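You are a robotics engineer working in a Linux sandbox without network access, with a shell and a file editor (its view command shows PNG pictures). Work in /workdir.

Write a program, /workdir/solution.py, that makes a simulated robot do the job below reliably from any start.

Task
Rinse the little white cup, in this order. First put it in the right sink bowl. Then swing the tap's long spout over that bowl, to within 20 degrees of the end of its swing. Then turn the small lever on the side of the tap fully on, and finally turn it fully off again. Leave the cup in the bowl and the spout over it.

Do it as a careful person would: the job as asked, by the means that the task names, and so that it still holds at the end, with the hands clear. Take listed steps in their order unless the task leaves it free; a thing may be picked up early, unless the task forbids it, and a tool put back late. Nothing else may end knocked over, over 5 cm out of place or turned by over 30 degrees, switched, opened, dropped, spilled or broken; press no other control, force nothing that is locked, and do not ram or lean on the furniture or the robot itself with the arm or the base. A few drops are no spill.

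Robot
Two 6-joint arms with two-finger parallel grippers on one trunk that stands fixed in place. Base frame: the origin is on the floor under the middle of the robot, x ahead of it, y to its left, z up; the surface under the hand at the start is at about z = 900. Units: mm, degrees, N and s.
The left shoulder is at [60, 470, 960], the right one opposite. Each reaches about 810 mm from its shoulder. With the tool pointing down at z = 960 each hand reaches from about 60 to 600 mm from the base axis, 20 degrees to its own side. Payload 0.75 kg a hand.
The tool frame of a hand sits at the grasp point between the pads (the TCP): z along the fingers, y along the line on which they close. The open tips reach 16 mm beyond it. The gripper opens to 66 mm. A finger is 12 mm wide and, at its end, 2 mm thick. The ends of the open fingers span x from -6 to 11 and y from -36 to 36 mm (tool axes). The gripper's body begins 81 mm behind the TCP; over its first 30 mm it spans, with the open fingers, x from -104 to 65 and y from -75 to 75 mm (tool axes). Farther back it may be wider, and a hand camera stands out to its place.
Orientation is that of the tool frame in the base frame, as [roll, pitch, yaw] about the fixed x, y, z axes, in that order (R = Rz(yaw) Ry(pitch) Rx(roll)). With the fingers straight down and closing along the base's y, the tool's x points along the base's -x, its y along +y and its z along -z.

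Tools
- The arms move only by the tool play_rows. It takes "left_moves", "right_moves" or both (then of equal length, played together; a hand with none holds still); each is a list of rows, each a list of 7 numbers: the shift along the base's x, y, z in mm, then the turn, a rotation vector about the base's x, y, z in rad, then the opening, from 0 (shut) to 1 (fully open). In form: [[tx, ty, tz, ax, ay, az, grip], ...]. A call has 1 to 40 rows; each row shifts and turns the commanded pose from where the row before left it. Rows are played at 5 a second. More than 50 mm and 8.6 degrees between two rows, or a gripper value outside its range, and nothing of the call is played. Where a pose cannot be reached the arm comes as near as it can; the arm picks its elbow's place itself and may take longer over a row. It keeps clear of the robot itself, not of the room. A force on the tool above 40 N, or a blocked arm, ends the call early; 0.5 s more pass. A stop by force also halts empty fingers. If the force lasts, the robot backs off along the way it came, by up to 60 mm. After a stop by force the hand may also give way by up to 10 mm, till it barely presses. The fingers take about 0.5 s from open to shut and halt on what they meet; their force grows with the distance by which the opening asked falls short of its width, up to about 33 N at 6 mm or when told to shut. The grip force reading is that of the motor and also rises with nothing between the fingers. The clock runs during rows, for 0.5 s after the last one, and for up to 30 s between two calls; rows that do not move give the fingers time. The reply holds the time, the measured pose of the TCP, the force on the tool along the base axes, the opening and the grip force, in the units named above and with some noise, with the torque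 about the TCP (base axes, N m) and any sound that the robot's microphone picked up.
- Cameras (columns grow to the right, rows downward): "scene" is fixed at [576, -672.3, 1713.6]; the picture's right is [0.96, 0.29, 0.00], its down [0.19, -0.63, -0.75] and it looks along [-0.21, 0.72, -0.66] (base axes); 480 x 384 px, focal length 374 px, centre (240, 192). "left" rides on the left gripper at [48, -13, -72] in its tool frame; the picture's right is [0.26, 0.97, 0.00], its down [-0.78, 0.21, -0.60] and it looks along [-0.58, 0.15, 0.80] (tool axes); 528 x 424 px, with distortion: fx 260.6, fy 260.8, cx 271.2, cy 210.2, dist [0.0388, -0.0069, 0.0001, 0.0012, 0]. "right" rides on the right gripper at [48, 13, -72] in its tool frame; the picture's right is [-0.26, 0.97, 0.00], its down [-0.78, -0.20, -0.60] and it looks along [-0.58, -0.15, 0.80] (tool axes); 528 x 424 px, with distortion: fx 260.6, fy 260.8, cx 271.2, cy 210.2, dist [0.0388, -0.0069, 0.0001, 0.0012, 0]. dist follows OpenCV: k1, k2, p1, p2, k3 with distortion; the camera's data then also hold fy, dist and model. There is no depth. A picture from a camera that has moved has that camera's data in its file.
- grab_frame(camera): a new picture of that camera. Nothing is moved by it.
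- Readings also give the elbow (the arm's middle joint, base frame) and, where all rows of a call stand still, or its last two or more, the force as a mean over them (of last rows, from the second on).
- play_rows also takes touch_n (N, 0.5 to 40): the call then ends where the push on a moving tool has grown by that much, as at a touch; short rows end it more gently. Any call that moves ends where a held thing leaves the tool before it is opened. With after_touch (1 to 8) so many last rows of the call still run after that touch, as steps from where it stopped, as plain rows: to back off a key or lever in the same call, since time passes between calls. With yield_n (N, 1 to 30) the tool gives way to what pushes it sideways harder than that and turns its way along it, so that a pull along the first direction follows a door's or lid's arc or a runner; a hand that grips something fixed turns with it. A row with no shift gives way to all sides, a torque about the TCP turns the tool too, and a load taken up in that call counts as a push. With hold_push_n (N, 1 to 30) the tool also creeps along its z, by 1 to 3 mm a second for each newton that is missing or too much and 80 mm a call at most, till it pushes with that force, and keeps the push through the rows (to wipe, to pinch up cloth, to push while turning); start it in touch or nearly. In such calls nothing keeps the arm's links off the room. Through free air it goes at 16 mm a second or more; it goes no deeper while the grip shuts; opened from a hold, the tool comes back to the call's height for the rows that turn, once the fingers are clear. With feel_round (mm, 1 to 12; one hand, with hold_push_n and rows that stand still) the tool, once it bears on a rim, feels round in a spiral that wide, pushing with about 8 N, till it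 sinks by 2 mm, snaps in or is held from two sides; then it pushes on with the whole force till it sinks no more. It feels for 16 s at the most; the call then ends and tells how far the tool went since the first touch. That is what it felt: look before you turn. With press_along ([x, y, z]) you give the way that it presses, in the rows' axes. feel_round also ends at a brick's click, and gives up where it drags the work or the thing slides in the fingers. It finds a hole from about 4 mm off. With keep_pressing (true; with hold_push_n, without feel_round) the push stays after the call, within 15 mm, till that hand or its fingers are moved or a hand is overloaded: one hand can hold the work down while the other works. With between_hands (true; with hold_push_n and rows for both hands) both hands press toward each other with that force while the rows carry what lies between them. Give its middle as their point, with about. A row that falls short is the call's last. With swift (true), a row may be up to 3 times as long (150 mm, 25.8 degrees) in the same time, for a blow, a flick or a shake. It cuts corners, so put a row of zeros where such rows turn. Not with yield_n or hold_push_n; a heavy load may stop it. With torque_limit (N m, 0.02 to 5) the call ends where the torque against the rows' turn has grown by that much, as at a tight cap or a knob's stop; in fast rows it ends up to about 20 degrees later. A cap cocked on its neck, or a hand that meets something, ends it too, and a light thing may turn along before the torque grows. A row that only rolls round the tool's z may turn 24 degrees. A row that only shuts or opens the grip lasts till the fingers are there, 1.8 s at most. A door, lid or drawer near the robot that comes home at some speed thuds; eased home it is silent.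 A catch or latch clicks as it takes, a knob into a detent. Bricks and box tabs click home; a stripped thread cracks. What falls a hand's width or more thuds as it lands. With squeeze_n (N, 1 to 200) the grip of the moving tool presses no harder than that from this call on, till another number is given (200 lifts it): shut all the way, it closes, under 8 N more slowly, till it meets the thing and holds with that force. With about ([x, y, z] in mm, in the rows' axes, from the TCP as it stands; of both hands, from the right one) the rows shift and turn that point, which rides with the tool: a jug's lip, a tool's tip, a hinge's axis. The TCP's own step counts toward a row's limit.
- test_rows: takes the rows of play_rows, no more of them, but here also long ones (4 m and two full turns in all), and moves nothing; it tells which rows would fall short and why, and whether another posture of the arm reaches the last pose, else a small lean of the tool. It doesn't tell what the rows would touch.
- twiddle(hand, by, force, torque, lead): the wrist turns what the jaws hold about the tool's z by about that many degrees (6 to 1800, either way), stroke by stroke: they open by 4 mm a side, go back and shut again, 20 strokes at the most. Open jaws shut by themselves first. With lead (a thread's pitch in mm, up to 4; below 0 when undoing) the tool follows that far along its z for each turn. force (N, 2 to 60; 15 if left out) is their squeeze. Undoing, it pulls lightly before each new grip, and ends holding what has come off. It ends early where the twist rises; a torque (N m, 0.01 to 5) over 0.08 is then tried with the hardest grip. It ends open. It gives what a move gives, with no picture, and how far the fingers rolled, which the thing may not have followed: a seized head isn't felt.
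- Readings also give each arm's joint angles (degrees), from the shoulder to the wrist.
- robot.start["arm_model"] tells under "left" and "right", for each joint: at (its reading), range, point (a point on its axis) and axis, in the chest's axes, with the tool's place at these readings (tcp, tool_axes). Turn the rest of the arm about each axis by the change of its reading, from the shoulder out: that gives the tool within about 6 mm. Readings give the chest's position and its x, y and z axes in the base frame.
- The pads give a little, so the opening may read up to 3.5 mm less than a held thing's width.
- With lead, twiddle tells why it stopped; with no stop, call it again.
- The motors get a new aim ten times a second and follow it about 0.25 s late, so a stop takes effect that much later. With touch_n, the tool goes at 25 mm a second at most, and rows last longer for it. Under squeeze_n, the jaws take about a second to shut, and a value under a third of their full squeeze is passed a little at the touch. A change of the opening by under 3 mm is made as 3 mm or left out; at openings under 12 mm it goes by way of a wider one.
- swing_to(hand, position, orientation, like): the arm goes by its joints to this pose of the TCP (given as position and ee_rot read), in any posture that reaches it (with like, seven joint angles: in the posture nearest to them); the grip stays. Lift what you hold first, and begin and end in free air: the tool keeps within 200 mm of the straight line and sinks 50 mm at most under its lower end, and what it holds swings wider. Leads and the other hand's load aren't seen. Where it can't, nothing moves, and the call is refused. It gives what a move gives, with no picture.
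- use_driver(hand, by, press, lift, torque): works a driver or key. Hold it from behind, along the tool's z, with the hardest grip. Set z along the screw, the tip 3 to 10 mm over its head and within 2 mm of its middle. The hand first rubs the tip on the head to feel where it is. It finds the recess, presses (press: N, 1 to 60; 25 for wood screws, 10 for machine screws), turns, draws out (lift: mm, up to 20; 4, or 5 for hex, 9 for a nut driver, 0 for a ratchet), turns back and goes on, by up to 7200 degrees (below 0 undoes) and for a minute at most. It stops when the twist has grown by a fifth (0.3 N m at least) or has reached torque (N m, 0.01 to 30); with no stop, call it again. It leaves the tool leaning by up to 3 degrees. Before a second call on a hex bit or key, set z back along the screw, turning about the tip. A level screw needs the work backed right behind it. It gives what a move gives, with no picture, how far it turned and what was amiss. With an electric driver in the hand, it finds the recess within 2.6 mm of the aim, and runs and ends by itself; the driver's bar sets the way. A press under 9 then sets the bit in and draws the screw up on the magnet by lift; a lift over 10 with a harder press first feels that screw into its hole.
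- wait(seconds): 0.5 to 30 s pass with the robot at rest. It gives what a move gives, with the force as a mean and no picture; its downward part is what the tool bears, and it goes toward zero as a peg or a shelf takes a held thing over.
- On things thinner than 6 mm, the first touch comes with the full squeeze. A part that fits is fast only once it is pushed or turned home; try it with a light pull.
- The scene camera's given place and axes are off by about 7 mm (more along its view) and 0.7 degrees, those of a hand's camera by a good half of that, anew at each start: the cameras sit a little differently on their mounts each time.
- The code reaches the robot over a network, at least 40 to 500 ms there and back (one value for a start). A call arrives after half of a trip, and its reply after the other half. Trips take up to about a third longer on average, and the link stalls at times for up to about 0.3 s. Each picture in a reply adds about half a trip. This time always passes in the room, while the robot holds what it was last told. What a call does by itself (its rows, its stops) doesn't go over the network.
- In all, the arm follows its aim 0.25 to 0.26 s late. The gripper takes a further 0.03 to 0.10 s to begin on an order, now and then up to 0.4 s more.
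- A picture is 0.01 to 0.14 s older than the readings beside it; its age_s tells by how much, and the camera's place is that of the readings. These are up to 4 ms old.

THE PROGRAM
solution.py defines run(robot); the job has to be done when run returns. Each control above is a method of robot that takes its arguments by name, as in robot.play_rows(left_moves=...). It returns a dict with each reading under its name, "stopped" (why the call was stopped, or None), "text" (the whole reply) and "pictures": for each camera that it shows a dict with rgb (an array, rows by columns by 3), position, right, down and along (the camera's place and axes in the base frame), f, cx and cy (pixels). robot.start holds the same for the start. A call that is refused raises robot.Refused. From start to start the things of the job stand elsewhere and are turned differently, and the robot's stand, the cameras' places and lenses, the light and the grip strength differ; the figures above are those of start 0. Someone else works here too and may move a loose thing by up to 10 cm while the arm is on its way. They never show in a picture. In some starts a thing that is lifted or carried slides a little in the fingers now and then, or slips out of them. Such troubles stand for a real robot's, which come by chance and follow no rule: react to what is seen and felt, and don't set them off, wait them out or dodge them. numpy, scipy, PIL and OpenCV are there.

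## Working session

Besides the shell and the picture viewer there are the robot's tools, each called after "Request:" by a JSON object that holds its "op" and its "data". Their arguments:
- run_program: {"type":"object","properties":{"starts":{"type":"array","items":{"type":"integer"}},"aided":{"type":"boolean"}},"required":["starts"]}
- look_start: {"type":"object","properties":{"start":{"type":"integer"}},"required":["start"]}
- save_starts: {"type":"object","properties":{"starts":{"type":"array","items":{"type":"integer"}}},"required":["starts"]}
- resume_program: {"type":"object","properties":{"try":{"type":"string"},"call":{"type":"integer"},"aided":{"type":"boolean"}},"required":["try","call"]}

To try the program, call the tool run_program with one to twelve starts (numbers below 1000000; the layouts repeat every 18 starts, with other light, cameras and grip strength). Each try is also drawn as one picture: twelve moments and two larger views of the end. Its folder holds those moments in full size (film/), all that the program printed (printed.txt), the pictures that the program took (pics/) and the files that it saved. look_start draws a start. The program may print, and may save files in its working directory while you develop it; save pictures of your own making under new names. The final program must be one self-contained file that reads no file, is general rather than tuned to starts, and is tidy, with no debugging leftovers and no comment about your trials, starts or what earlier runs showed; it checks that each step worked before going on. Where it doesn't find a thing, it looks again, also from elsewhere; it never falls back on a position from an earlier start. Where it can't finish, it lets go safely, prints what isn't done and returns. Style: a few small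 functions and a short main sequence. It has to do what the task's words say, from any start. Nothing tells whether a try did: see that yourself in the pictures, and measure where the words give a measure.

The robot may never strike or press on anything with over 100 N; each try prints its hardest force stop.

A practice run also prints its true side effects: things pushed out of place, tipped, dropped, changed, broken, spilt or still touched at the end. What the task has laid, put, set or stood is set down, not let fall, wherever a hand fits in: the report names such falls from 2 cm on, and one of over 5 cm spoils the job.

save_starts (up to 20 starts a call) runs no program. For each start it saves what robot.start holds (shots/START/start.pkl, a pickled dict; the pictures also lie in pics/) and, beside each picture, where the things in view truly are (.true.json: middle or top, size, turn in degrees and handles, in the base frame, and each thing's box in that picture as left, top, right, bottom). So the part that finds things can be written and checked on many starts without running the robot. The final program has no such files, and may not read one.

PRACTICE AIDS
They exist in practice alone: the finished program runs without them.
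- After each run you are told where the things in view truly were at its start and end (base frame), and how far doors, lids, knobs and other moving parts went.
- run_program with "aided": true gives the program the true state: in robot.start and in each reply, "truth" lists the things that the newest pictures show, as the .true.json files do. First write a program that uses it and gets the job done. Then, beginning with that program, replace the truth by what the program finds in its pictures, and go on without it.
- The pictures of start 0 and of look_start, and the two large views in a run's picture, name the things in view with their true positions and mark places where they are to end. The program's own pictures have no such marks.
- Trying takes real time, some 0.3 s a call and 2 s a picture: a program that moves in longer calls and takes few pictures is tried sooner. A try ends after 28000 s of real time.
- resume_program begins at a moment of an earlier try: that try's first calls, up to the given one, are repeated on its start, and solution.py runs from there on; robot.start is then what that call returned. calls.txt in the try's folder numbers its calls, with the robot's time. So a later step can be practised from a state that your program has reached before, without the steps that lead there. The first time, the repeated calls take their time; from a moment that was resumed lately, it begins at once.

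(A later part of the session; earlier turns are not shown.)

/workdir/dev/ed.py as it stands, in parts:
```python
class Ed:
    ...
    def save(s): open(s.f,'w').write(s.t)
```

View /workdir/runs/035_start62/film.png

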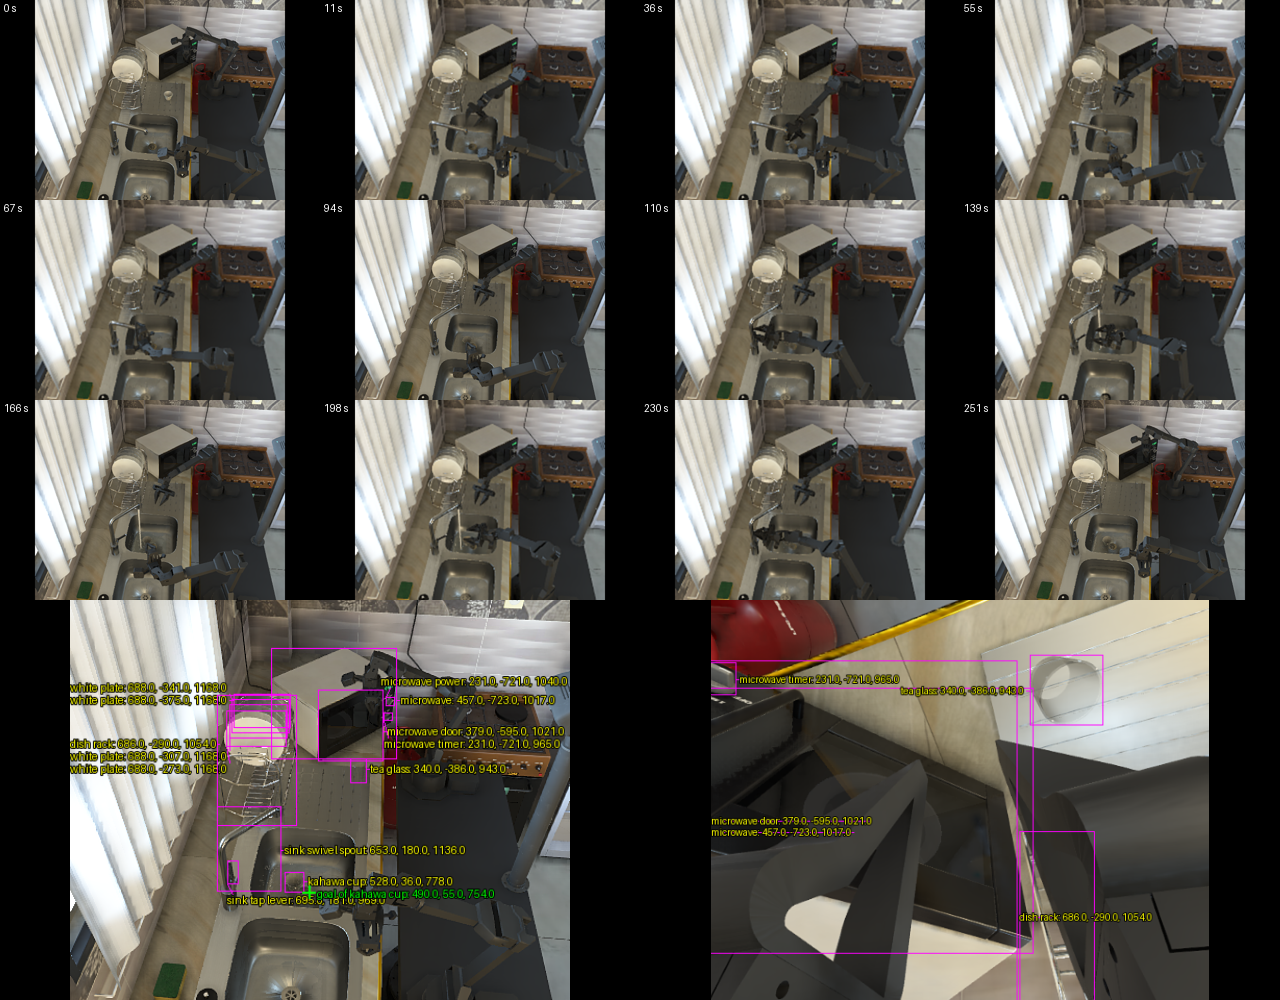

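View /workdir/runs/035_start70/film.png

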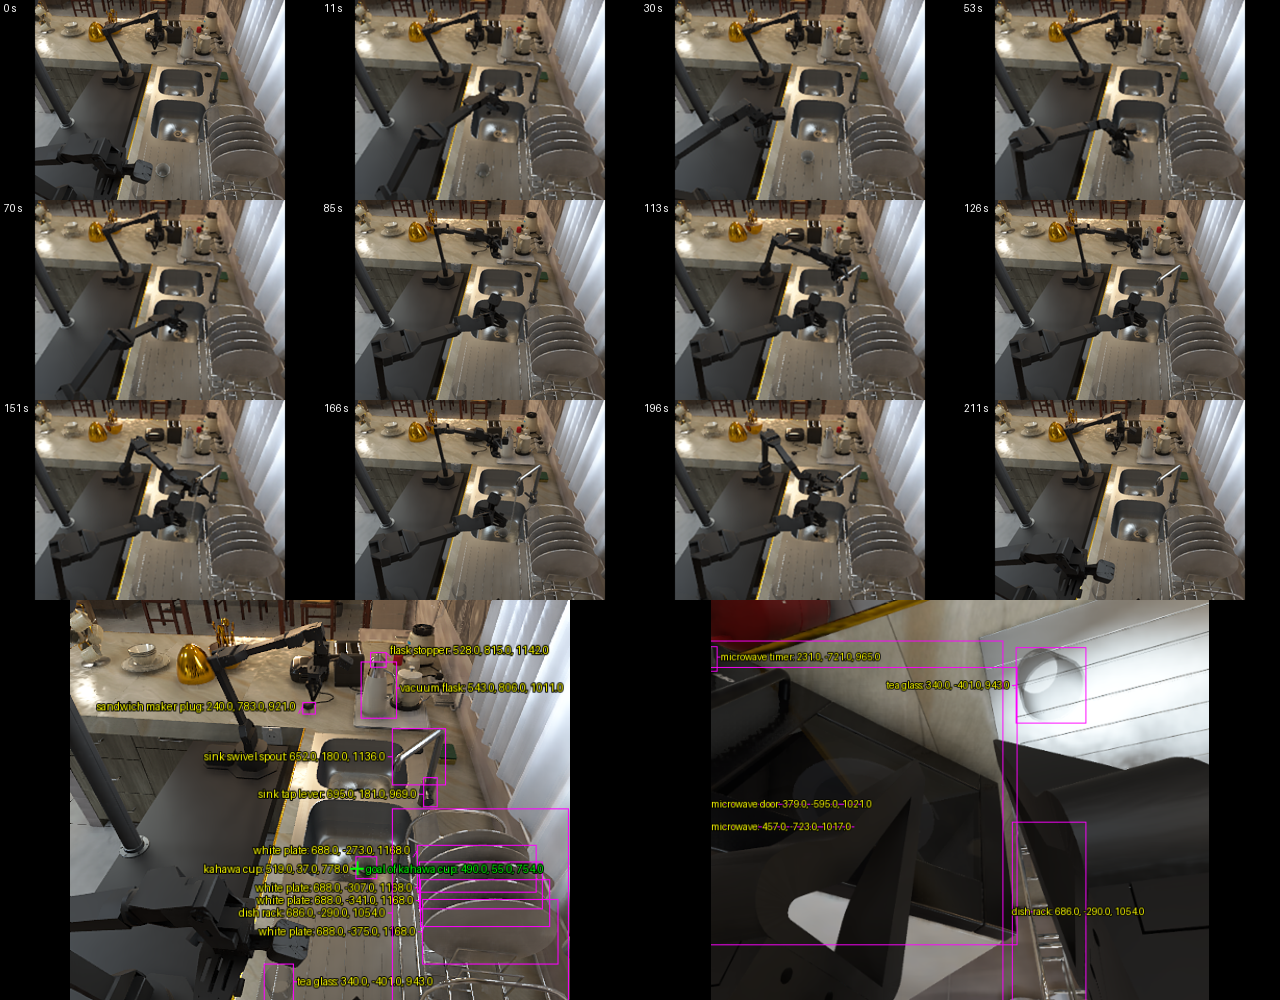

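Request:
{"op": "run_program", "data": {"starts": [74,75,76,77,78,79,80,81,82,83,84,139]}}

```text
start 74: the program ran to its end; ended at 153 s after 99 calls; force stops 0; side effects: none; picture: runs/036_start74/film.png
truly, at the start (base frame, mm): kahawa cup middle [419.0, -175.0, 927.0], turned 7.0 degrees; sink right top [490.0, 55.0, 754.0], turned -90.0 degrees; sink swivel spout middle [630.0, 241.0, 1136.0], turned to -10.0 degrees (shut -50.0, open 50.0); sink tap lever middle [695.0, 181.0, 969.0], turned to 0.0 degrees (shut 0.0, open 50.0); microwave door middle [379.0, -595.0, 1021.0], turned to 0.0 degrees (shut 0.0, open 100.0); microwave timer middle [231.0, -721.0, 965.0], turned to 0.0 degrees (shut 0.0, open 180.0); microwave middle [457.0, -723.0, 1017.0], turned -134.0 degrees; tea glass middle [516.0, -280.0, 943.0], turned -90.0 degrees; sandwich maker plug middle [240.0, 783.0, 921.0], turned 142.0 degrees; white plate middle [688.0, -375.0, 1168.0], turned 0.0 degrees; white plate middle [688.0, -341.0, 1168.0], turned 0.0 degrees; flask stopper middle [528.0, 815.0, 1142.0], turned -30.0 degrees; white plate middle [688.0, -307.0, 1168.0], turned 0.0 degrees; white plate middle [688.0, -273.0, 1168.0], turned 0.0 degrees; dish rack middle [686.0, -290.0, 1054.0], turned -90.0 degrees; vacuum flask middle [543.0, 806.0, 1011.0], turned -30.0 degrees
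truly, at the end (base frame, mm): kahawa cup middle [527.0, 44.0, 778.0], turned 76.0 degrees; sink right top [490.0, 55.0, 754.0], turned -90.0 degrees; sink swivel spout middle [653.0, 180.0, 1136.0], turned to 50.0 degrees (shut -50.0, open 50.0); sink tap lever middle [695.0, 181.0, 969.0], turned to -0.0 degrees (shut 0.0, open 50.0); microwave door middle [379.0, -595.0, 1021.0], turned to 0.0 degrees (shut 0.0, open 100.0); microwave timer middle [231.0, -721.0, 965.0], turned to 0.0 degrees (shut 0.0, open 180.0); tea glass middle [516.0, -280.0, 943.0], turned -90.0 degrees; microwave middle [457.0, -723.0, 1017.0], turned -134.0 degrees; white plate middle [688.0, -375.0, 1168.0], turned 0.0 degrees; sandwich maker plug middle [240.0, 783.0, 921.0], turned 142.0 degrees; white plate middle [688.0, -341.0, 1168.0], turned 0.0 degrees; white plate middle [688.0, -307.0, 1168.0], turned 0.0 degrees; flask stopper middle [528.0, 815.0, 1142.0], turned -30.0 degrees; white plate middle [688.0, -273.0, 1168.0], turned 0.0 degrees; dish rack middle [686.0, -290.0, 1054.0], turned -90.0 degrees; white plate middle [688.0, -239.0, 1168.0], turned 0.0 degrees
truly, parts that move: sink swivel spout turns from -50 (shut) to 50 (open) degrees: -10 at the start, -10 to 50 on the way, 50 at the end; sink tap lever turns from 0 (shut) to 50 (open) degrees: 0 at the start, 0 to 50 on the way, -0 at the end; microwave door turns from 0 (shut) to 100 (open) degrees: 0 at the start, 0 to 0 on the way, 0 at the end; microwave timer turns from 0 (shut) to 180 (open) degrees: 0 at the start, 0 to 0 on the way, 0 at the end

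start 75: the program ran to its end; ended at 295 s after 138 calls; force stops 0; side effects: none; picture: runs/036_start75/film.png
truly, at the start (base frame, mm): kahawa cup middle [388.0, -167.0, 927.0], turned 102.0 degrees; sink right top [490.0, 55.0, 754.0], turned -90.0 degrees; sink swivel spout middle [630.0, 241.0, 1136.0], turned to -10.0 degrees (shut -50.0, open 50.0); sink tap lever middle [695.0, 181.0, 969.0], turned to 0.0 degrees (shut 0.0, open 50.0); microwave door middle [379.0, -595.0, 1021.0], turned to 0.0 degrees (shut 0.0, open 100.0); tea glass middle [340.0, -335.0, 943.0], turned -90.0 degrees; microwave power middle [231.0, -721.0, 1040.0], turned to 100.0 degrees (shut 0.0, open 100.0); microwave timer middle [231.0, -721.0, 965.0], turned to 0.0 degrees (shut 0.0, open 180.0); microwave middle [457.0, -723.0, 1017.0], turned -134.0 degrees; white plate middle [688.0, -375.0, 1168.0], turned 0.0 degrees; white plate middle [688.0, -341.0, 1168.0], turned 0.0 degrees; flask stopper middle [528.0, 815.0, 1142.0], turned -30.0 degrees; white plate middle [688.0, -307.0, 1168.0], turned 0.0 degrees; white plate middle [688.0, -273.0, 1168.0], turned 0.0 degrees; dish rack middle [686.0, -290.0, 1054.0], turned -90.0 degrees; vacuum flask middle [543.0, 806.0, 1011.0], turned -30.0 degrees
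truly, at the end (base frame, mm): kahawa cup middle [538.0, 32.0, 778.0], turned 169.0 degrees; sink swivel spout middle [645.0, 187.0, 1136.0], turned to 40.6 degrees (shut -50.0, open 50.0); sink tap lever middle [695.0, 181.0, 969.0], turned to -0.0 degrees (shut 0.0, open 50.0); microwave door middle [379.0, -595.0, 1021.0], turned to 0.0 degrees (shut 0.0, open 100.0); tea glass middle [340.0, -335.0, 943.0], turned -90.0 degrees; microwave power middle [231.0, -721.0, 1040.0], turned to 100.0 degrees (shut 0.0, open 100.0); microwave timer middle [231.0, -721.0, 965.0], turned to 0.0 degrees (shut 0.0, open 180.0); microwave middle [457.0, -723.0, 1017.0], turned -134.0 degrees; white plate middle [688.0, -375.0, 1168.0], turned 0.0 degrees; white plate middle [688.0, -341.0, 1168.0], turned 0.0 degrees; white plate middle [688.0, -307.0, 1168.0], turned 0.0 degrees; white plate middle [688.0, -273.0, 1168.0], turned 0.0 degrees; dish rack middle [686.0, -290.0, 1054.0], turned -90.0 degrees
truly, parts that move: sink swivel spout turns from -50 (shut) to 50 (open) degrees: -10 at the start, -10 to 40.7 on the way, 40.6 at the end; sink tap lever turns from 0 (shut) to 50 (open) degrees: 0 at the start, 0 to 49.9 on the way, -0 at the end; microwave door turns from 0 (shut) to 100 (open) degrees: 0 at the start, 0 to 0 on the way, 0 at the end; microwave power turns from 0 (shut) to 100 (open) degrees: 100 at the start, 100 to 100 on the way, 100 at the end; microwave timer turns from 0 (shut) to 180 (open) degrees: 0 at the start, 0 to 0 on the way, 0 at the end
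Looking again: the cup slipped out of the fingers.
Looking again: the cup was no longer where it had been seen.
Looking again: the cup was not found.

start 76: the program ran to its end; ended at 159 s after 101 calls; force stops 0; side effects: none; picture: runs/036_start76/film.png
truly, at the start (base frame, mm): kahawa cup middle [443.0, -159.0, 927.0], turned -43.0 degrees; sink right top [490.0, 55.0, 754.0], turned -90.0 degrees; sink swivel spout middle [630.0, 241.0, 1136.0], turned to -10.0 degrees (shut -50.0, open 50.0); sink tap lever middle [695.0, 181.0, 969.0], turned to 0.0 degrees (shut 0.0, open 50.0); microwave door middle [379.0, -595.0, 1021.0], turned to 0.0 degrees (shut 0.0, open 100.0); microwave middle [457.0, -723.0, 1017.0], turned -134.0 degrees; tea glass middle [517.0, -280.0, 943.0], turned -90.0 degrees; sandwich maker plug middle [240.0, 783.0, 921.0], turned 142.0 degrees; white plate middle [688.0, -375.0, 1168.0], turned 0.0 degrees; white plate middle [688.0, -341.0, 1168.0], turned 0.0 degrees; flask stopper middle [528.0, 815.0, 1142.0], turned -30.0 degrees; white plate middle [688.0, -307.0, 1168.0], turned 0.0 degrees; white plate middle [688.0, -273.0, 1168.0], turned 0.0 degrees; dish rack middle [686.0, -290.0, 1054.0], turned -90.0 degrees; vacuum flask middle [543.0, 806.0, 1011.0], turned -30.0 degrees
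truly, at the end (base frame, mm): kahawa cup middle [521.0, 25.0, 778.0], turned 21.0 degrees; sink right top [490.0, 55.0, 754.0], turned -90.0 degrees; sink swivel spout middle [651.0, 181.0, 1136.0], turned to 48.3 degrees (shut -50.0, open 50.0); sink tap lever middle [695.0, 181.0, 969.0], turned to -0.0 degrees (shut 0.0, open 50.0); microwave door middle [379.0, -595.0, 1021.0], turned to 0.0 degrees (shut 0.0, open 100.0); tea glass middle [517.0, -280.0, 943.0], turned -90.0 degrees; microwave middle [457.0, -723.0, 1017.0], turned -134.0 degrees; sandwich maker plug middle [240.0, 783.0, 921.0], turned 142.0 degrees; white plate middle [688.0, -375.0, 1168.0], turned 0.0 degrees; white plate middle [688.0, -341.0, 1168.0], turned 0.0 degrees; flask stopper middle [528.0, 815.0, 1142.0], turned -30.0 degrees; white plate middle [688.0, -307.0, 1168.0], turned 0.0 degrees; white plate middle [688.0, -273.0, 1168.0], turned 0.0 degrees; dish rack middle [686.0, -290.0, 1054.0], turned -90.0 degrees; vacuum flask middle [543.0, 806.0, 1011.0], turned -30.0 degrees
truly, parts that move: sink swivel spout turns from -50 (shut) to 50 (open) degrees: -10 at the start, -10 to 48.3 on the way, 48.3 at the end; sink tap lever turns from 0 (shut) to 50 (open) degrees: 0 at the start, 0 to 50 on the way, -0 at the end; microwave door turns from 0 (shut) to 100 (open) degrees: 0 at the start, 0 to 0 on the way, 0 at the end; right sink cupboard door turns from 0 (shut) to 95 (open) degrees: 0 at the start, 0 to 0 on the way, 0 at the end

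start 77: the program ran to its end; ended at 182 s after 115 calls; force stops 0; side effects: none; picture: runs/036_start77/film.png
truly, at the start (base frame, mm): kahawa cup middle [451.0, -182.0, 927.0], turned -49.0 degrees; sink right top [540.0, 55.0, 754.0], turned -90.0 degrees; sink swivel spout middle [680.0, 241.0, 1136.0], turned to -10.0 degrees (shut -50.0, open 50.0); sink tap lever middle [745.0, 181.0, 969.0], turned to 0.0 degrees (shut 0.0, open 50.0); microwave door middle [429.0, -595.0, 1021.0], turned to 0.0 degrees (shut 0.0, open 100.0); tea glass middle [390.0, -407.0, 943.0], turned -90.0 degrees; microwave power middle [281.0, -721.0, 1040.0], turned to 100.0 degrees (shut 0.0, open 100.0); microwave timer middle [281.0, -721.0, 965.0], turned to 0.0 degrees (shut 0.0, open 180.0); microwave middle [507.0, -723.0, 1017.0], turned -134.0 degrees; white plate middle [738.0, -375.0, 1168.0], turned 0.0 degrees
truly, at the end (base frame, mm): kahawa cup middle [558.0, 10.0, 778.0], turned 11.0 degrees; sink right top [540.0, 55.0, 754.0], turned -90.0 degrees; sink swivel spout middle [702.0, 180.0, 1136.0], turned to 49.6 degrees (shut -50.0, open 50.0); sink tap lever middle [745.0, 181.0, 969.0], turned to 0.0 degrees (shut 0.0, open 50.0); microwave door middle [429.0, -595.0, 1021.0], turned to 0.0 degrees (shut 0.0, open 100.0); tea glass middle [390.0, -407.0, 943.0], turned -90.0 degrees; microwave power middle [281.0, -721.0, 1040.0], turned to 100.0 degrees (shut 0.0, open 100.0); microwave timer middle [281.0, -721.0, 965.0], turned to 0.0 degrees (shut 0.0, open 180.0); microwave middle [507.0, -723.0, 1017.0], turned -134.0 degrees
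truly, parts that move: sink swivel spout turns from -50 (shut) to 50 (open) degrees: -10 at the start, -10 to 49.6 on the way, 49.6 at the end; sink tap lever turns from 0 (shut) to 50 (open) degrees: 0 at the start, 0 to 48.2 on the way, 0 at the end; microwave door turns from 0 (shut) to 100 (open) degrees: 0 at the start, 0 to 0 on the way, 0 at the end; microwave power turns from 0 (shut) to 100 (open) degrees: 100 at the start, 100 to 100 on the way, 100 at the end; microwave timer turns from 0 (shut) to 180 (open) degrees: 0 at the start, 0 to 0 on the way, 0 at the end; right sink cupboard door turns from 0 (shut) to 95 (open) degrees: 0 at the start, 0 to 0 on the way, 0 at the end
Looking again: the cup was no longer where it had been seen.

start 78: the program ran to its end; ended at 181 s after 98 calls; force stops 0; side effects: none; picture: runs/036_start78/film.png
truly, at the start (base frame, mm): kahawa cup middle [421.0, -171.0, 927.0], turned -13.0 degrees; sink right top [490.0, 55.0, 754.0], turned -90.0 degrees; sink swivel spout middle [630.0, 241.0, 1136.0], turned to -10.0 degrees (shut -50.0, open 50.0); sink tap lever middle [695.0, 181.0, 969.0], turned to 0.0 degrees (shut 0.0, open 50.0); microwave door middle [379.0, -595.0, 1021.0], turned to 0.0 degrees (shut 0.0, open 100.0); microwave timer middle [231.0, -721.0, 965.0], turned to 0.0 degrees (shut 0.0, open 180.0); microwave middle [457.0, -723.0, 1017.0], turned -134.0 degrees; tea glass middle [535.0, -280.0, 943.0], turned -90.0 degrees; sandwich maker plug middle [240.0, 783.0, 921.0], turned 142.0 degrees; white plate middle [688.0, -375.0, 1168.0], turned 0.0 degrees; white plate middle [688.0, -341.0, 1168.0], turned 0.0 degrees; flask stopper middle [528.0, 815.0, 1142.0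], turned -30.0 degrees; white plate middle [688.0, -307.0, 1168.0], turned 0.0 degrees; white plate middle [688.0, -273.0, 1168.0], turned 0.0 degrees; dish rack middle [686.0, -290.0, 1054.0], turned -90.0 degrees; vacuum flask middle [543.0, 806.0, 1011.0], turned -30.0 degrees
truly, at the end (base frame, mm): kahawa cup middle [527.0, 26.0, 778.0], turned 57.0 degrees; sink right top [490.0, 55.0, 754.0], turned -90.0 degrees; sink swivel spout middle [650.0, 182.0, 1136.0], turned to 46.8 degrees (shut -50.0, open 50.0); sink tap lever middle [695.0, 181.0, 969.0], turned to -0.0 degrees (shut 0.0, open 50.0); microwave door middle [379.0, -595.0, 1021.0], turned to 0.0 degrees (shut 0.0, open 100.0); microwave timer middle [231.0, -721.0, 965.0], turned to 0.0 degrees (shut 0.0, open 180.0); microwave middle [457.0, -723.0, 1017.0], turned -134.0 degrees; tea glass middle [535.0, -280.0, 943.0], turned -90.0 degrees; sandwich maker plug middle [240.0, 783.0, 921.0], turned 142.0 degrees; white plate middle [688.0, -375.0, 1168.0], turned 0.0 degrees; white plate middle [688.0, -341.0, 1168.0], turned 0.0 degrees; white plate middle [688.0, -307.0, 1168.0], turned 0.0 degrees; flask stopper middle [528.0, 815.0, 1142.0], turned -30.0 degrees; white plate middle [688.0, -273.0, 1168.0], turned 0.0 degrees; dish rack middle [686.0, -290.0, 1054.0], turned -90.0 degrees; white plate middle [688.0, -239.0, 1168.0], turned 0.0 degrees
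truly, parts that move: sink swivel spout turns from -50 (shut) to 50 (open) degrees: -10 at the start, -10 to 46.8 on the way, 46.8 at the end; sink tap lever turns from 0 (shut) to 50 (open) degrees: 0 at the start, 0 to 50 on the way, -0 at the end; microwave door turns from 0 (shut) to 100 (open) degrees: 0 at the start, 0 to 0 on the way, 0 at the end; microwave timer turns from 0 (shut) to 180 (open) degrees: 0 at the start, 0 to 0 on the way, 0 at the end; right sink cupboard door turns from 0 (shut) to 95 (open) degrees: 0 at the start, 0 to 0 on the way, 0 at the end

start 79: the program ran to its end; ended at 170 s after 100 calls; force stops 0; side effects: none; picture: runs/036_start79/film.png
truly, at the start (base frame, mm): kahawa cup middle [392.0, -186.0, 927.0], turned 42.0 degrees; sink right top [490.0, 55.0, 754.0], turned -90.0 degrees; sink swivel spout middle [630.0, 241.0, 1136.0], turned to -10.0 degrees (shut -50.0, open 50.0); sink tap lever middle [695.0, 181.0, 969.0], turned to 0.0 degrees (shut 0.0, open 50.0); microwave door middle [379.0, -595.0, 1021.0], turned to 0.0 degrees (shut 0.0, open 100.0); tea glass middle [445.0, -280.0, 943.0], turned -90.0 degrees; microwave middle [457.0, -723.0, 1017.0], turned -134.0 degrees; sandwich maker plug middle [240.0, 783.0, 921.0], turned 142.0 degrees; white plate middle [688.0, -375.0, 1168.0], turned 0.0 degrees; white plate middle [688.0, -341.0, 1168.0], turned 0.0 degrees; flask stopper middle [528.0, 815.0, 1142.0], turned -30.0 degrees; white plate middle [688.0, -307.0, 1168.0], turned 0.0 degrees; white plate middle [688.0, -273.0, 1168.0], turned 0.0 degrees; dish rack middle [686.0, -290.0, 1054.0], turned -90.0 degrees; vacuum flask middle [543.0, 806.0, 1011.0], turned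 -30.0 degrees; white plate middle [688.0, -239.0, 1168.0], turned 0.0 degrees
truly, at the end (base frame, mm): kahawa cup middle [527.0, 26.0, 778.0], turned 111.0 degrees; sink right top [490.0, 55.0, 754.0], turned -90.0 degrees; sink swivel spout middle [653.0, 180.0, 1136.0], turned to 50.0 degrees (shut -50.0, open 50.0); sink tap lever middle [695.0, 181.0, 969.0], turned to -0.0 degrees (shut 0.0, open 50.0); microwave door middle [379.0, -595.0, 1021.0], turned to 0.0 degrees (shut 0.0, open 100.0); tea glass middle [445.0, -280.0, 943.0], turned -90.0 degrees; microwave middle [457.0, -723.0, 1017.0], turned -134.0 degrees; sandwich maker plug middle [240.0, 783.0, 921.0], turned 142.0 degrees; white plate middle [688.0, -375.0, 1168.0], turned 0.0 degrees; white plate middle [688.0, -341.0, 1168.0], turned 0.0 degrees; flask stopper middle [528.0, 815.0, 1142.0], turned -30.0 degrees; white plate middle [688.0, -307.0, 1168.0], turned 0.0 degrees; white plate middle [688.0, -273.0, 1168.0], turned 0.0 degrees; dish rack middle [686.0, -290.0, 1054.0], turned -90.0 degrees; vacuum flask middle [543.0, 806.0, 1011.0], turned -30.0 degrees
truly, parts that move: sink swivel spout turns from -50 (shut) to 50 (open) degrees: -10 at the start, -10 to 50 on the way, 50 at the end; sink tap lever turns from 0 (shut) to 50 (open) degrees: 0 at the start, 0 to 50 on the way, -0 at the end; microwave door turns from 0 (shut) to 100 (open) degrees: 0 at the start, 0 to 0 on the way, 0 at the end

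start 80: the program ran to its end; ended at 189 s after 116 calls; force stops 0; side effects: none; picture: runs/036_start80/film.png
truly, at the start (base frame, mm): kahawa cup middle [410.0, -275.0, 927.0], turned -38.0 degrees; sink right top [490.0, 55.0, 754.0], turned -90.0 degrees; sink swivel spout middle [630.0, 241.0, 1136.0], turned to -10.0 degrees (shut -50.0, open 50.0); sink tap lever middle [695.0, 181.0, 969.0], turned to 0.0 degrees (shut 0.0, open 50.0); microwave door middle [379.0, -595.0, 1021.0], turned to 0.0 degrees (shut 0.0, open 100.0); tea glass middle [340.0, -386.0, 943.0], turned -90.0 degrees; microwave timer middle [231.0, -721.0, 965.0], turned to 0.0 degrees (shut 0.0, open 180.0); microwave middle [457.0, -723.0, 1017.0], turned -134.0 degrees; sandwich maker plug middle [240.0, 783.0, 921.0], turned 142.0 degrees; white plate middle [688.0, -375.0, 1168.0], turned 0.0 degrees; white plate middle [688.0, -341.0, 1168.0], turned 0.0 degrees; flask stopper middle [528.0, 815.0, 1142.0], turned -30.0 degrees; white plate middle [688.0, -307.0, 1168.0], turned 0.0 degrees; white plate middle [688.0, -273.0, 1168.0], turned 0.0 degrees; dish rack middle [686.0, -290.0, 1054.0], turned -90.0 degrees; vacuum flask middle [543.0, 806.0, 1011.0], turned -30.0 degrees
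truly, at the end (base frame, mm): kahawa cup middle [511.0, 18.0, 778.0], turned 11.0 degrees; sink right top [490.0, 55.0, 754.0], turned -90.0 degrees; sink swivel spout middle [653.0, 180.0, 1136.0], turned to 50.0 degrees (shut -50.0, open 50.0); sink tap lever middle [695.0, 181.0, 969.0], turned to -0.0 degrees (shut 0.0, open 50.0); microwave door middle [379.0, -595.0, 1021.0], turned to 0.0 degrees (shut 0.0, open 100.0); tea glass middle [340.0, -386.0, 943.0], turned -90.0 degrees; microwave timer middle [231.0, -721.0, 965.0], turned to 0.0 degrees (shut 0.0, open 180.0); microwave middle [457.0, -723.0, 1017.0], turned -134.0 degrees; sandwich maker plug middle [240.0, 783.0, 921.0], turned 142.0 degrees; white plate middle [688.0, -375.0, 1168.0], turned 0.0 degrees; flask stopper middle [528.0, 815.0, 1142.0], turned -30.0 degrees; white plate middle [688.0, -341.0, 1168.0], turned 0.0 degrees; white plate middle [688.0, -307.0, 1168.0], turned 0.0 degrees; white plate middle [688.0, -273.0, 1168.0], turned 0.0 degrees; vacuum flask middle [543.0, 806.0, 1011.0], turned -30.0 degrees; dish rack middle [686.0, -290.0, 1054.0], turned -90.0 degrees
truly, parts that move: sink swivel spout turns from -50 (shut) to 50 (open) degrees: -10 at the start, -10 to 50 on the way, 50 at the end; sink tap lever turns from 0 (shut) to 50 (open) degrees: 0 at the start, 0 to 50 on the way, -0 at the end; microwave door turns from 0 (shut) to 100 (open) degrees: 0 at the start, 0 to 0 on the way, 0 at the end; microwave timer turns from 0 (shut) to 180 (open) degrees: 0 at the start, 0 to 0 on the way, 0 at the end
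Looking again: the cup was no longer where it had been seen.

start 81: the program ran to its end; ended at 202 s after 115 calls; force stops 0; side effects: none; picture: runs/036_start81/film.png
truly, at the start (base frame, mm): kahawa cup middle [445.0, -220.0, 927.0], turned 171.0 degrees; sink right top [540.0, 55.0, 754.0], turned -90.0 degrees; sink swivel spout middle [680.0, 241.0, 1136.0], turned to -10.0 degrees (shut -50.0, open 50.0); sink tap lever middle [745.0, 181.0, 969.0], turned to 0.0 degrees (shut 0.0, open 50.0); microwave door middle [429.0, -595.0, 1021.0], turned to 0.0 degrees (shut 0.0, open 100.0); microwave power middle [281.0, -721.0, 1040.0], turned to 100.0 degrees (shut 0.0, open 100.0); microwave timer middle [281.0, -721.0, 965.0], turned to 0.0 degrees (shut 0.0, open 180.0); tea glass middle [533.0, -280.0, 943.0], turned -90.0 degrees; microwave middle [507.0, -723.0, 1017.0], turned -134.0 degrees; sandwich maker plug middle [290.0, 783.0, 921.0], turned 142.0 degrees; flask stopper middle [578.0, 815.0, 1142.0], turned -30.0 degrees; white plate middle [738.0, -375.0, 1168.0], turned 0.0 degrees
truly, at the end (base frame, mm): kahawa cup middle [556.0, 1.0, 778.0], turned -129.0 degrees; sink right top [540.0, 55.0, 754.0], turned -90.0 degrees; sink swivel spout middle [702.0, 180.0, 1136.0], turned to 49.0 degrees (shut -50.0, open 50.0); sink tap lever middle [745.0, 181.0, 969.0], turned to -0.0 degrees (shut 0.0, open 50.0); microwave door middle [429.0, -595.0, 1021.0], turned to 0.0 degrees (shut 0.0, open 100.0); microwave power middle [281.0, -721.0, 1040.0], turned to 100.0 degrees (shut 0.0, open 100.0); microwave timer middle [281.0, -721.0, 965.0], turned to 0.0 degrees (shut 0.0, open 180.0); tea glass middle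 [533.0, -280.0, 943.0], turned -90.0 degrees; microwave middle [507.0, -723.0, 1017.0], turned -134.0 degrees; white plate middle [738.0, -375.0, 1168.0], turned 0.0 degrees
truly, parts that move: sink swivel spout turns from -50 (shut) to 50 (open) degrees: -10 at the start, -10 to 49 on the way, 49 at the end; sink tap lever turns from 0 (shut) to 50 (open) degrees: 0 at the start, 0 to 50 on the way, -0 at the end; microwave door turns from 0 (shut) to 100 (open) degrees: 0 at the start, 0 to 0 on the way, 0 at the end; microwave power turns from 0 (shut) to 100 (open) degrees: 100 at the start, 100 to 100 on the way, 100 at the end; microwave timer turns from 0 (shut) to 180 (open) degrees: 0 at the start, 0 to 0 on the way, 0 at the end; right sink cupboard door turns from 0 (shut) to 95 (open) degrees: 0 at the start, 0 to 0 on the way, 0 at the end

start 82: the program ran to its end; ended at 207 s after 128 calls; force stops 0; side effects: none; picture: runs/036_start82/film.png
truly, at the start (base frame, mm): kahawa cup middle [431.0, -211.0, 927.0], turned -75.0 degrees; sink right top [490.0, 55.0, 754.0], turned -90.0 degrees; sink swivel spout middle [630.0, 241.0, 1136.0], turned to -10.0 degrees (shut -50.0, open 50.0); sink tap lever middle [695.0, 181.0, 969.0], turned to 0.0 degrees (shut 0.0, open 50.0); microwave door middle [379.0, -595.0, 1021.0], turned to 0.0 degrees (shut 0.0, open 100.0); tea glass middle [340.0, -351.0, 943.0], turned -90.0 degrees; microwave power middle [231.0, -721.0, 1040.0], turned to 100.0 degrees (shut 0.0, open 100.0); microwave timer middle [231.0, -721.0, 965.0], turned to 0.0 degrees (shut 0.0, open 180.0); microwave middle [457.0, -723.0, 1017.0], turned -134.0 degrees; white plate middle [688.0, -375.0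, 1168.0], turned 0.0 degrees; white plate middle [688.0, -341.0, 1168.0], turned 0.0 degrees; white plate middle [688.0, -307.0, 1168.0], turned 0.0 degrees; white plate middle [688.0, -273.0, 1168.0], turned 0.0 degrees; dish rack middle [686.0, -290.0, 1054.0], turned -90.0 degrees; vacuum flask middle [543.0, 806.0, 1011.0], turned -30.0 degrees
truly, at the end (base frame, mm): kahawa cup middle [527.0, 35.0, 778.0], turned -14.0 degrees; sink right top [490.0, 55.0, 754.0], turned -90.0 degrees; sink swivel spout middle [653.0, 180.0, 1136.0], turned to 50.0 degrees (shut -50.0, open 50.0); sink tap lever middle [695.0, 181.0, 969.0], turned to -0.0 degrees (shut 0.0, open 50.0); microwave door middle [379.0, -595.0, 1021.0], turned to 0.0 degrees (shut 0.0, open 100.0); tea glass middle [340.0, -351.0, 943.0], turned -90.0 degrees; microwave power middle [231.0, -721.0, 1040.0], turned to 100.0 degrees (shut 0.0, open 100.0); microwave timer middle [231.0, -721.0, 965.0], turned to 0.0 degrees (shut 0.0, open 180.0); microwave middle [457.0, -723.0, 1017.0], turned -134.0 degrees; white plate middle [688.0, -375.0, 1168.0], turned 0.0 degrees; white plate middle [688.0, -341.0, 1168.0], turned 0.0 degrees; white plate middle [688.0, -307.0, 1168.0], turned 0.0 degrees; white plate middle [688.0, -273.0, 1168.0], turned 0.0 degrees; dish rack middle [686.0, -290.0, 1054.0], turned -90.0 degrees
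truly, parts that move: sink swivel spout turns from -50 (shut) to 50 (open) degrees: -10 at the start, -10 to 50 on the way, 50 at the end; sink tap lever turns from 0 (shut) to 50 (open) degrees: 0 at the start, 0 to 50 on the way, -0 at the end; microwave door turns from 0 (shut) to 100 (open) degrees: 0 at the start, 0 to 0 on the way, 0 at the end; microwave power turns from 0 (shut) to 100 (open) degrees: 100 at the start, 100 to 100 on the way, 100 at the end; microwave timer turns from 0 (shut) to 180 (open) degrees: 0 at the start, 0 to 0 on the way, 0 at the end
Looking again: the cup was no longer where it had been seen.
Looking again: the left hand was stopped on its way.

start 83: the program ran to its end; ended at 186 s after 98 calls; force stops 1, the hardest at 40 N; side effects: none; picture: runs/036_start83/film.png
truly, at the start (base frame, mm): kahawa cup middle [342.0, -172.0, 927.0], turned -44.0 degrees; sink right top [490.0, 55.0, 754.0], turned -90.0 degrees; sink swivel spout middle [630.0, 241.0, 1136.0], turned to -10.0 degrees (shut -50.0, open 50.0); sink tap lever middle [695.0, 181.0, 969.0], turned to 0.0 degrees (shut 0.0, open 50.0); microwave door middle [379.0, -595.0, 1021.0], turned to 0.0 degrees (shut 0.0, open 100.0); tea glass middle [340.0, -376.0, 943.0], turned -90.0 degrees; microwave timer middle [231.0, -721.0, 965.0], turned to 0.0 degrees (shut 0.0, open 180.0); microwave middle [457.0, -723.0, 1017.0], turned -134.0 degrees; sandwich maker plug middle [240.0, 783.0, 921.0], turned 142.0 degrees; white plate middle [688.0, -375.0, 1168.0], turned 0.0 degrees; white plate middle [688.0, -341.0, 1168.0], turned 0.0 degrees; flask stopper middle [528.0, 815.0, 1142.0], turned -30.0 degrees; white plate middle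 [688.0, -307.0, 1168.0], turned 0.0 degrees; white plate middle [688.0, -273.0, 1168.0], turned 0.0 degrees; dish rack middle [686.0, -290.0, 1054.0], turned -90.0 degrees; vacuum flask middle [543.0, 806.0, 1011.0], turned -30.0 degrees
truly, at the end (base frame, mm): kahawa cup middle [515.0, 12.0, 778.0], turned 12.0 degrees; sink right top [490.0, 55.0, 754.0], turned -90.0 degrees; sink swivel spout middle [652.0, 180.0, 1136.0], turned to 49.0 degrees (shut -50.0, open 50.0); sink tap lever middle [695.0, 181.0, 969.0], turned to -0.0 degrees (shut 0.0, open 50.0); microwave door middle [379.0, -595.0, 1021.0], turned to 0.0 degrees (shut 0.0, open 100.0); tea glass middle [340.0, -376.0, 943.0], turned -90.0 degrees; microwave timer middle [231.0, -721.0, 965.0], turned to 0.0 degrees (shut 0.0, open 180.0); microwave middle [457.0, -723.0, 1017.0], turned -134.0 degrees; sandwich maker plug middle [240.0, 783.0, 921.0], turned 142.0 degrees; flask stopper middle [528.0, 815.0, 1142.0], turned -30.0 degrees; white plate middle [688.0, -375.0, 1168.0], turned 0.0 degrees; white plate middle [688.0, -341.0, 1168.0], turned 0.0 degrees; white plate middle [688.0, -307.0, 1168.0], turned 0.0 degrees; vacuum flask middle [543.0, 806.0, 1011.0], turned -30.0 degrees; white plate middle [688.0, -273.0, 1168.0], turned 0.0 degrees; dish rack middle [686.0, -290.0, 1054.0], turned -90.0 degrees
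truly, parts that move: sink swivel spout turns from -50 (shut) to 50 (open) degrees: -10 at the start, -10 to 49 on the way, 49 at the end; sink tap lever turns from 0 (shut) to 50 (open) degrees: 0 at the start, 0 to 50 on the way, -0 at the end; microwave door turns from 0 (shut) to 100 (open) degrees: 0 at the start, 0 to 0 on the way, 0 at the end; microwave timer turns from 0 (shut) to 180 (open) degrees: 0 at the start, 0 to 0 on the way, 0 at the end

start 84: the program ran to its end; ended at 151 s after 98 calls; force stops 0; side effects: none; picture: runs/036_start84/film.png
truly, at the start (base frame, mm): kahawa cup middle [394.0, -178.0, 927.0], turned 5.0 degrees; sink right top [490.0, 55.0, 754.0], turned -90.0 degrees; sink swivel spout middle [630.0, 241.0, 1136.0], turned to -10.0 degrees (shut -50.0, open 50.0); sink tap lever middle [695.0, 181.0, 969.0], turned to 0.0 degrees (shut 0.0, open 50.0); microwave door middle [379.0, -595.0, 1021.0], turned to 0.0 degrees (shut 0.0, open 100.0); tea glass middle [434.0, -280.0, 943.0], turned -90.0 degrees; microwave timer middle [231.0, -721.0, 965.0], turned to 0.0 degrees (shut 0.0, open 180.0); microwave middle [457.0, -723.0, 1017.0], turned -134.0 degrees; sandwich maker plug middle [240.0, 783.0, 921.0], turned 142.0 degrees; white plate middle [688.0, -375.0, 1168.0], turned 0.0 degrees; white plate middle [688.0, -341.0, 1168.0], turned 0.0 degrees; flask stopper middle [528.0, 815.0, 1142.0], turned -30.0 degrees; white plate middle [688.0, -307.0, 1168.0], turned 0.0 degrees; white plate middle [688.0, -273.0, 1168.0], turned 0.0 degrees; dish rack middle [686.0, -290.0, 1054.0], turned -90.0 degrees; vacuum flask middle [543.0, 806.0, 1011.0], turned -30.0 degrees
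truly, at the end (base frame, mm): kahawa cup middle [516.0, 13.0, 778.0], turned 60.0 degrees; sink swivel spout middle [651.0, 181.0, 1136.0], turned to 48.2 degrees (shut -50.0, open 50.0); sink tap lever middle [695.0, 181.0, 969.0], turned to -0.0 degrees (shut 0.0, open 50.0); microwave door middle [379.0, -595.0, 1021.0], turned to 0.0 degrees (shut 0.0, open 100.0); tea glass middle [434.0, -280.0, 943.0], turned -90.0 degrees; microwave timer middle [231.0, -721.0, 965.0], turned to 0.0 degrees (shut 0.0, open 180.0); microwave middle [457.0, -723.0, 1017.0], turned -134.0 degrees; sandwich maker plug middle [240.0, 783.0, 921.0], turned 142.0 degrees; white plate middle [688.0, -375.0, 1168.0], turned 0.0 degrees; white plate middle [688.0, -341.0, 1168.0], turned 0.0 degrees; flask stopper middle [528.0, 815.0, 1142.0], turned -30.0 degrees; white plate middle [688.0, -307.0, 1168.0], turned 0.0 degrees; white plate middle [688.0, -273.0, 1168.0], turned 0.0 degrees; dish rack middle [686.0, -290.0, 1054.0], turned -90.0 degrees; vacuum flask middle [543.0, 806.0, 1011.0], turned -30.0 degrees; white plate middle [688.0, -239.0, 1168.0], turned 0.0 degrees
truly, parts that move: sink swivel spout turns from -50 (shut) to 50 (open) degrees: -10 at the start, -10 to 48.2 on the way, 48.2 at the end; sink tap lever turns from 0 (shut) to 50 (open) degrees: 0 at the start, 0 to 50 on the way, -0 at the end; microwave door turns from 0 (shut) to 100 (open) degrees: 0 at the start, 0 to 0 on the way, 0 at the end; microwave timer turns from 0 (shut) to 180 (open) degrees: 0 at the start, 0 to 0 on the way, 0 at the end

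start 139: the program ran to its end; ended at 158 s after 101 calls; force stops 0; side effects: none; picture: runs/036_start139/film.png
truly, at the start (base frame, mm): kahawa cup middle [488.0, -137.0, 927.0], turned -125.0 degrees; sink right top [540.0, 105.0, 754.0], turned -90.0 degrees; sink swivel spout middle [680.0, 291.0, 1136.0], turned to -10.0 degrees (shut -50.0, open 50.0); sink tap lever middle [745.0, 231.0, 969.0], turned to 0.0 degrees (shut 0.0, open 50.0); microwave door middle [429.0, -545.0, 1021.0], turned to 0.0 degrees (shut 0.0, open 100.0); microwave power middle [281.0, -671.0, 1040.0], turned to 100.0 degrees (shut 0.0, open 100.0); microwave timer middle [281.0, -671.0, 965.0], turned to 0.0 degrees (shut 0.0, open 180.0); microwave middle [507.0, -673.0, 1017.0], turned -134.0 degrees; sandwich maker socket switch middle [150.0, 684.0, 891.0], turned to 40.0 degrees (shut 0.0, open 40.0); tea glass middle [577.0, -230.0, 943.0], turned -90.0 degrees; sandwich maker plug middle [290.0, 833.0, 921.0], turned 142.0 degrees
truly, at the end (base frame, mm): kahawa cup middle [544.0, 54.0, 778.0], turned -61.0 degrees; sink right top [540.0, 105.0, 754.0], turned -90.0 degrees; sink swivel spout middle [703.0, 230.0, 1136.0], turned to 50.0 degrees (shut -50.0, open 50.0); sink tap lever middle [745.0, 231.0, 969.0], turned to -0.0 degrees (shut 0.0, open 50.0); microwave door middle [429.0, -545.0, 1021.0], turned to 0.0 degrees (shut 0.0, open 100.0); microwave power middle [281.0, -671.0, 1040.0], turned to 100.0 degrees (shut 0.0, open 100.0); microwave timer middle [281.0, -671.0, 965.0], turned to 0.0 degrees (shut 0.0, open 180.0); microwave middle [507.0, -673.0, 1017.0], turned -134.0 degrees; sandwich maker plug middle [290.0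, 833.0, 921.0], turned 142.0 degrees; tea glass middle [577.0, -230.0, 943.0], turned -90.0 degrees
truly, parts that move: sink swivel spout turns from -50 (shut) to 50 (open) degrees: -10 at the start, -10 to 50 on the way, 50 at the end; sink tap lever turns from 0 (shut) to 50 (open) degrees: 0 at the start, 0 to 50 on the way, -0 at the end; microwave door turns from 0 (shut) to 100 (open) degrees: 0 at the start, 0 to 0 on the way, 0 at the end; microwave power turns from 0 (shut) to 100 (open) degrees: 100 at the start, 100 to 100 on the way, 100 at the end; microwave timer turns from 0 (shut) to 180 (open) degrees: 0 at the start, 0 to 0 on the way, 0 at the end; sandwich maker socket switch turns from 0 (shut) to 40 (open) degrees: 40 at the start, 40 to 40 on the way, 40 at the end; right sink cupboard door turns from 0 (shut) to 95 (open) degrees: 0 at the start, 0 to 0 on the way, 0 at the end
```

```bash
cd /workdir/runs && for s in 75 77 82; do echo "== $s"; awk '{printf "%s%s ", substr($4,1,1), ($4=="grab_frame"? $1 : sprintf("(%.1f)",$2-t)); t=$2}' 036_start$s/calls.txt; echo; done; ls 036_start75/pics | grep png | head -34 | tr '\n' ' '
python - <<'E'
import glob
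from PIL import Image, ImageDraw
fs=sorted(glob.glob('/workdir/runs/036_start75/pics/*right.png'))[4:28]
W,H=264,212
im=Image.new('RGB',(6*W,4*H))
for i,f in enumerate(fs):
    t=Image.open(f).resize((W,H)); ImageDraw.Draw(t).text((2,2),f.split('/')[-1],fill='yellow'); im.paste(t,(i%6*W,i//6*H))
im.save('/workdir/dev/a.png')
E
```

```text
== 75
g1 s(4.6) p(1.6) g4 g5 p(4.2) g7 s(3.6) g9 p(4.0) p(1.4) g12 p(2.7) p(1.4) g15 p(2.9) g17 p(2.4) g19 p(2.5) g21 p(5.5) p(1.9) p(3.4) s(2.6) p(1.8) g27 g28 p(5.4) g30 s(3.6) g32 s(6.1) g34 s(6.0) p(1.5) g37 p(2.2) s(2.3) p(1.6) g41 g42 p(4.3) g44 s(3.3) g46 s(3.9) g48 s(3.7) g50 p(3.3) s(1.8) p(1.6) g54 g55 p(5.4) g57 s(3.2) g59 s(6.5) g61 s(6.6) g63 s(7.0) g65 p(5.6) p(3.1) g68 g69 g70 s(4.0) g72 g73 g74 s(1.9) g76 p(2.9) g78 p(2.8) p(1.4) p(2.3) p(1.6) p(4.8) p(4.0) p(1.9) p(1.9) p(2.8) p(1.6) s(1.8) g90 g91 g92 s(1.6) g94 g95 g96 s(3.7) g98 p(3.1) g100 p(2.8) p(2.3) p(4.0) p(3.9) p(4.3) p(1.8) p(2.9) p(1.8) s(3.3) g110 g111 g112 s(1.6) g114 g115 g116 s(3.6) g118 p(3.3) g120 p(2.6) p(2.3) p(3.8) p(4.1) p(7.2) p(2.0) p(2.8) p(1.8) s(3.4) g130 g131 g132 s(1.7) g134 g135 g136 s(3.2) s(2.8) 
== 77
g1 s(4.2) p(1.3) g4 g5 p(3.7) g7 s(2.9) g9 p(3.6) g11 p(2.1) g13 p(1.7) s(1.4) p(1.5) g17 g18 p(4.7) g20 s(2.9) g22 p(5.9) p(1.1) g25 p(2.1) g27 p(2.3) g29 p(2.0) g31 p(1.9) g33 p(5.3) g35 p(2.0) p(1.1) p(1.5) p(1.4) g40 p(3.3) p(1.9) g43 g44 g45 s(3.5) g47 g48 g49 s(1.3) g51 p(2.3) g53 p(2.2) p(1.1) p(1.9) p(1.0) p(4.5) p(3.6) p(6.9) p(1.5) p(2.5) p(1.2) s(1.4) g65 g66 g67 s(1.1) g69 g70 g71 s(3.1) g73 p(2.6) g75 p(2.7) p(1.9) p(1.1) p(3.6) p(3.7) p(2.7) p(1.5) p(2.4) p(1.5) s(2.9) g86 g87 g88 s(1.0) g90 g91 g92 s(3.1) g94 p(2.6) g96 p(2.4) p(1.9) p(1.0) p(3.7) p(3.7) p(4.6) p(1.5) p(2.5) p(1.4) s(2.9) g107 g108 g109 s(1.1) g111 g112 g113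 s(2.8) s(2.2) 
== 82
g1 s(4.1) p(1.3) g4 g5 p(3.8) g7 s(3.1) g9 p(3.8) p(1.1) g12 p(2.1) g14 p(1.7) s(1.5) p(2.3) g18 g19 p(4.9) g21 s(3.1) g23 p(6.2) p(1.1) g26 p(2.2) g28 p(2.3) g30 p(1.9) g32 p(2.0) g34 p(5.7) g36 p(1.9) p(1.0) p(1.5) p(1.6) g41 p(3.3) p(1.8) g44 g45 g46 s(3.5) g48 g49 g50 s(1.2) g52 p(2.5) g54 p(2.1) p(1.0) p(1.9) p(4.2) p(3.8) p(1.6) p(2.4) p(1.3) s(1.3) g64 g65 g66 s(1.6) g68 p(2.3) g70 p(2.2) p(1.8) p(5.0) p(3.6) p(6.8) p(2.3) p(2.4) p(1.3) s(1.4) g80 g81 g82 s(1.0) g84 g85 g86 s(3.2) g88 p(2.3) g90 p(2.0) p(1.9) p(3.4) p(3.6) p(4.2) p(1.5) p(2.4) p(2.7) s(3.0) g100 g101 g102 s(1.0) g104 g105 g106 s(3.2) g108 p(2.7) g110 p(2.7) p(1.8) p(3.5) p(3.6) p(3.6) p(1.4) p(2.5) p(1.9) s(3.0) g120 g121 g122 s(1.0) g124 g125 g126 s(2.7) s(2.4) 
000_left.png 000_right.png 000_scene.png 001_scene.png 005_right.png 006_right.png 009_right.png 011_right.png 015_right.png 019_right.png 021_right.png 024_right.png 026_right.png 034_right.png 035_right.png 039_right.png 041_right.png 044_right.png 048_right.png 053_right.png 054_right.png 057_right.png 059_right.png 062_right.png 064_right.png 069_right.png 070_right.png 073_right.png 075_right.png 078_right.png 081_right.png 084_right.png 088_right.png 089_left.png 
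```

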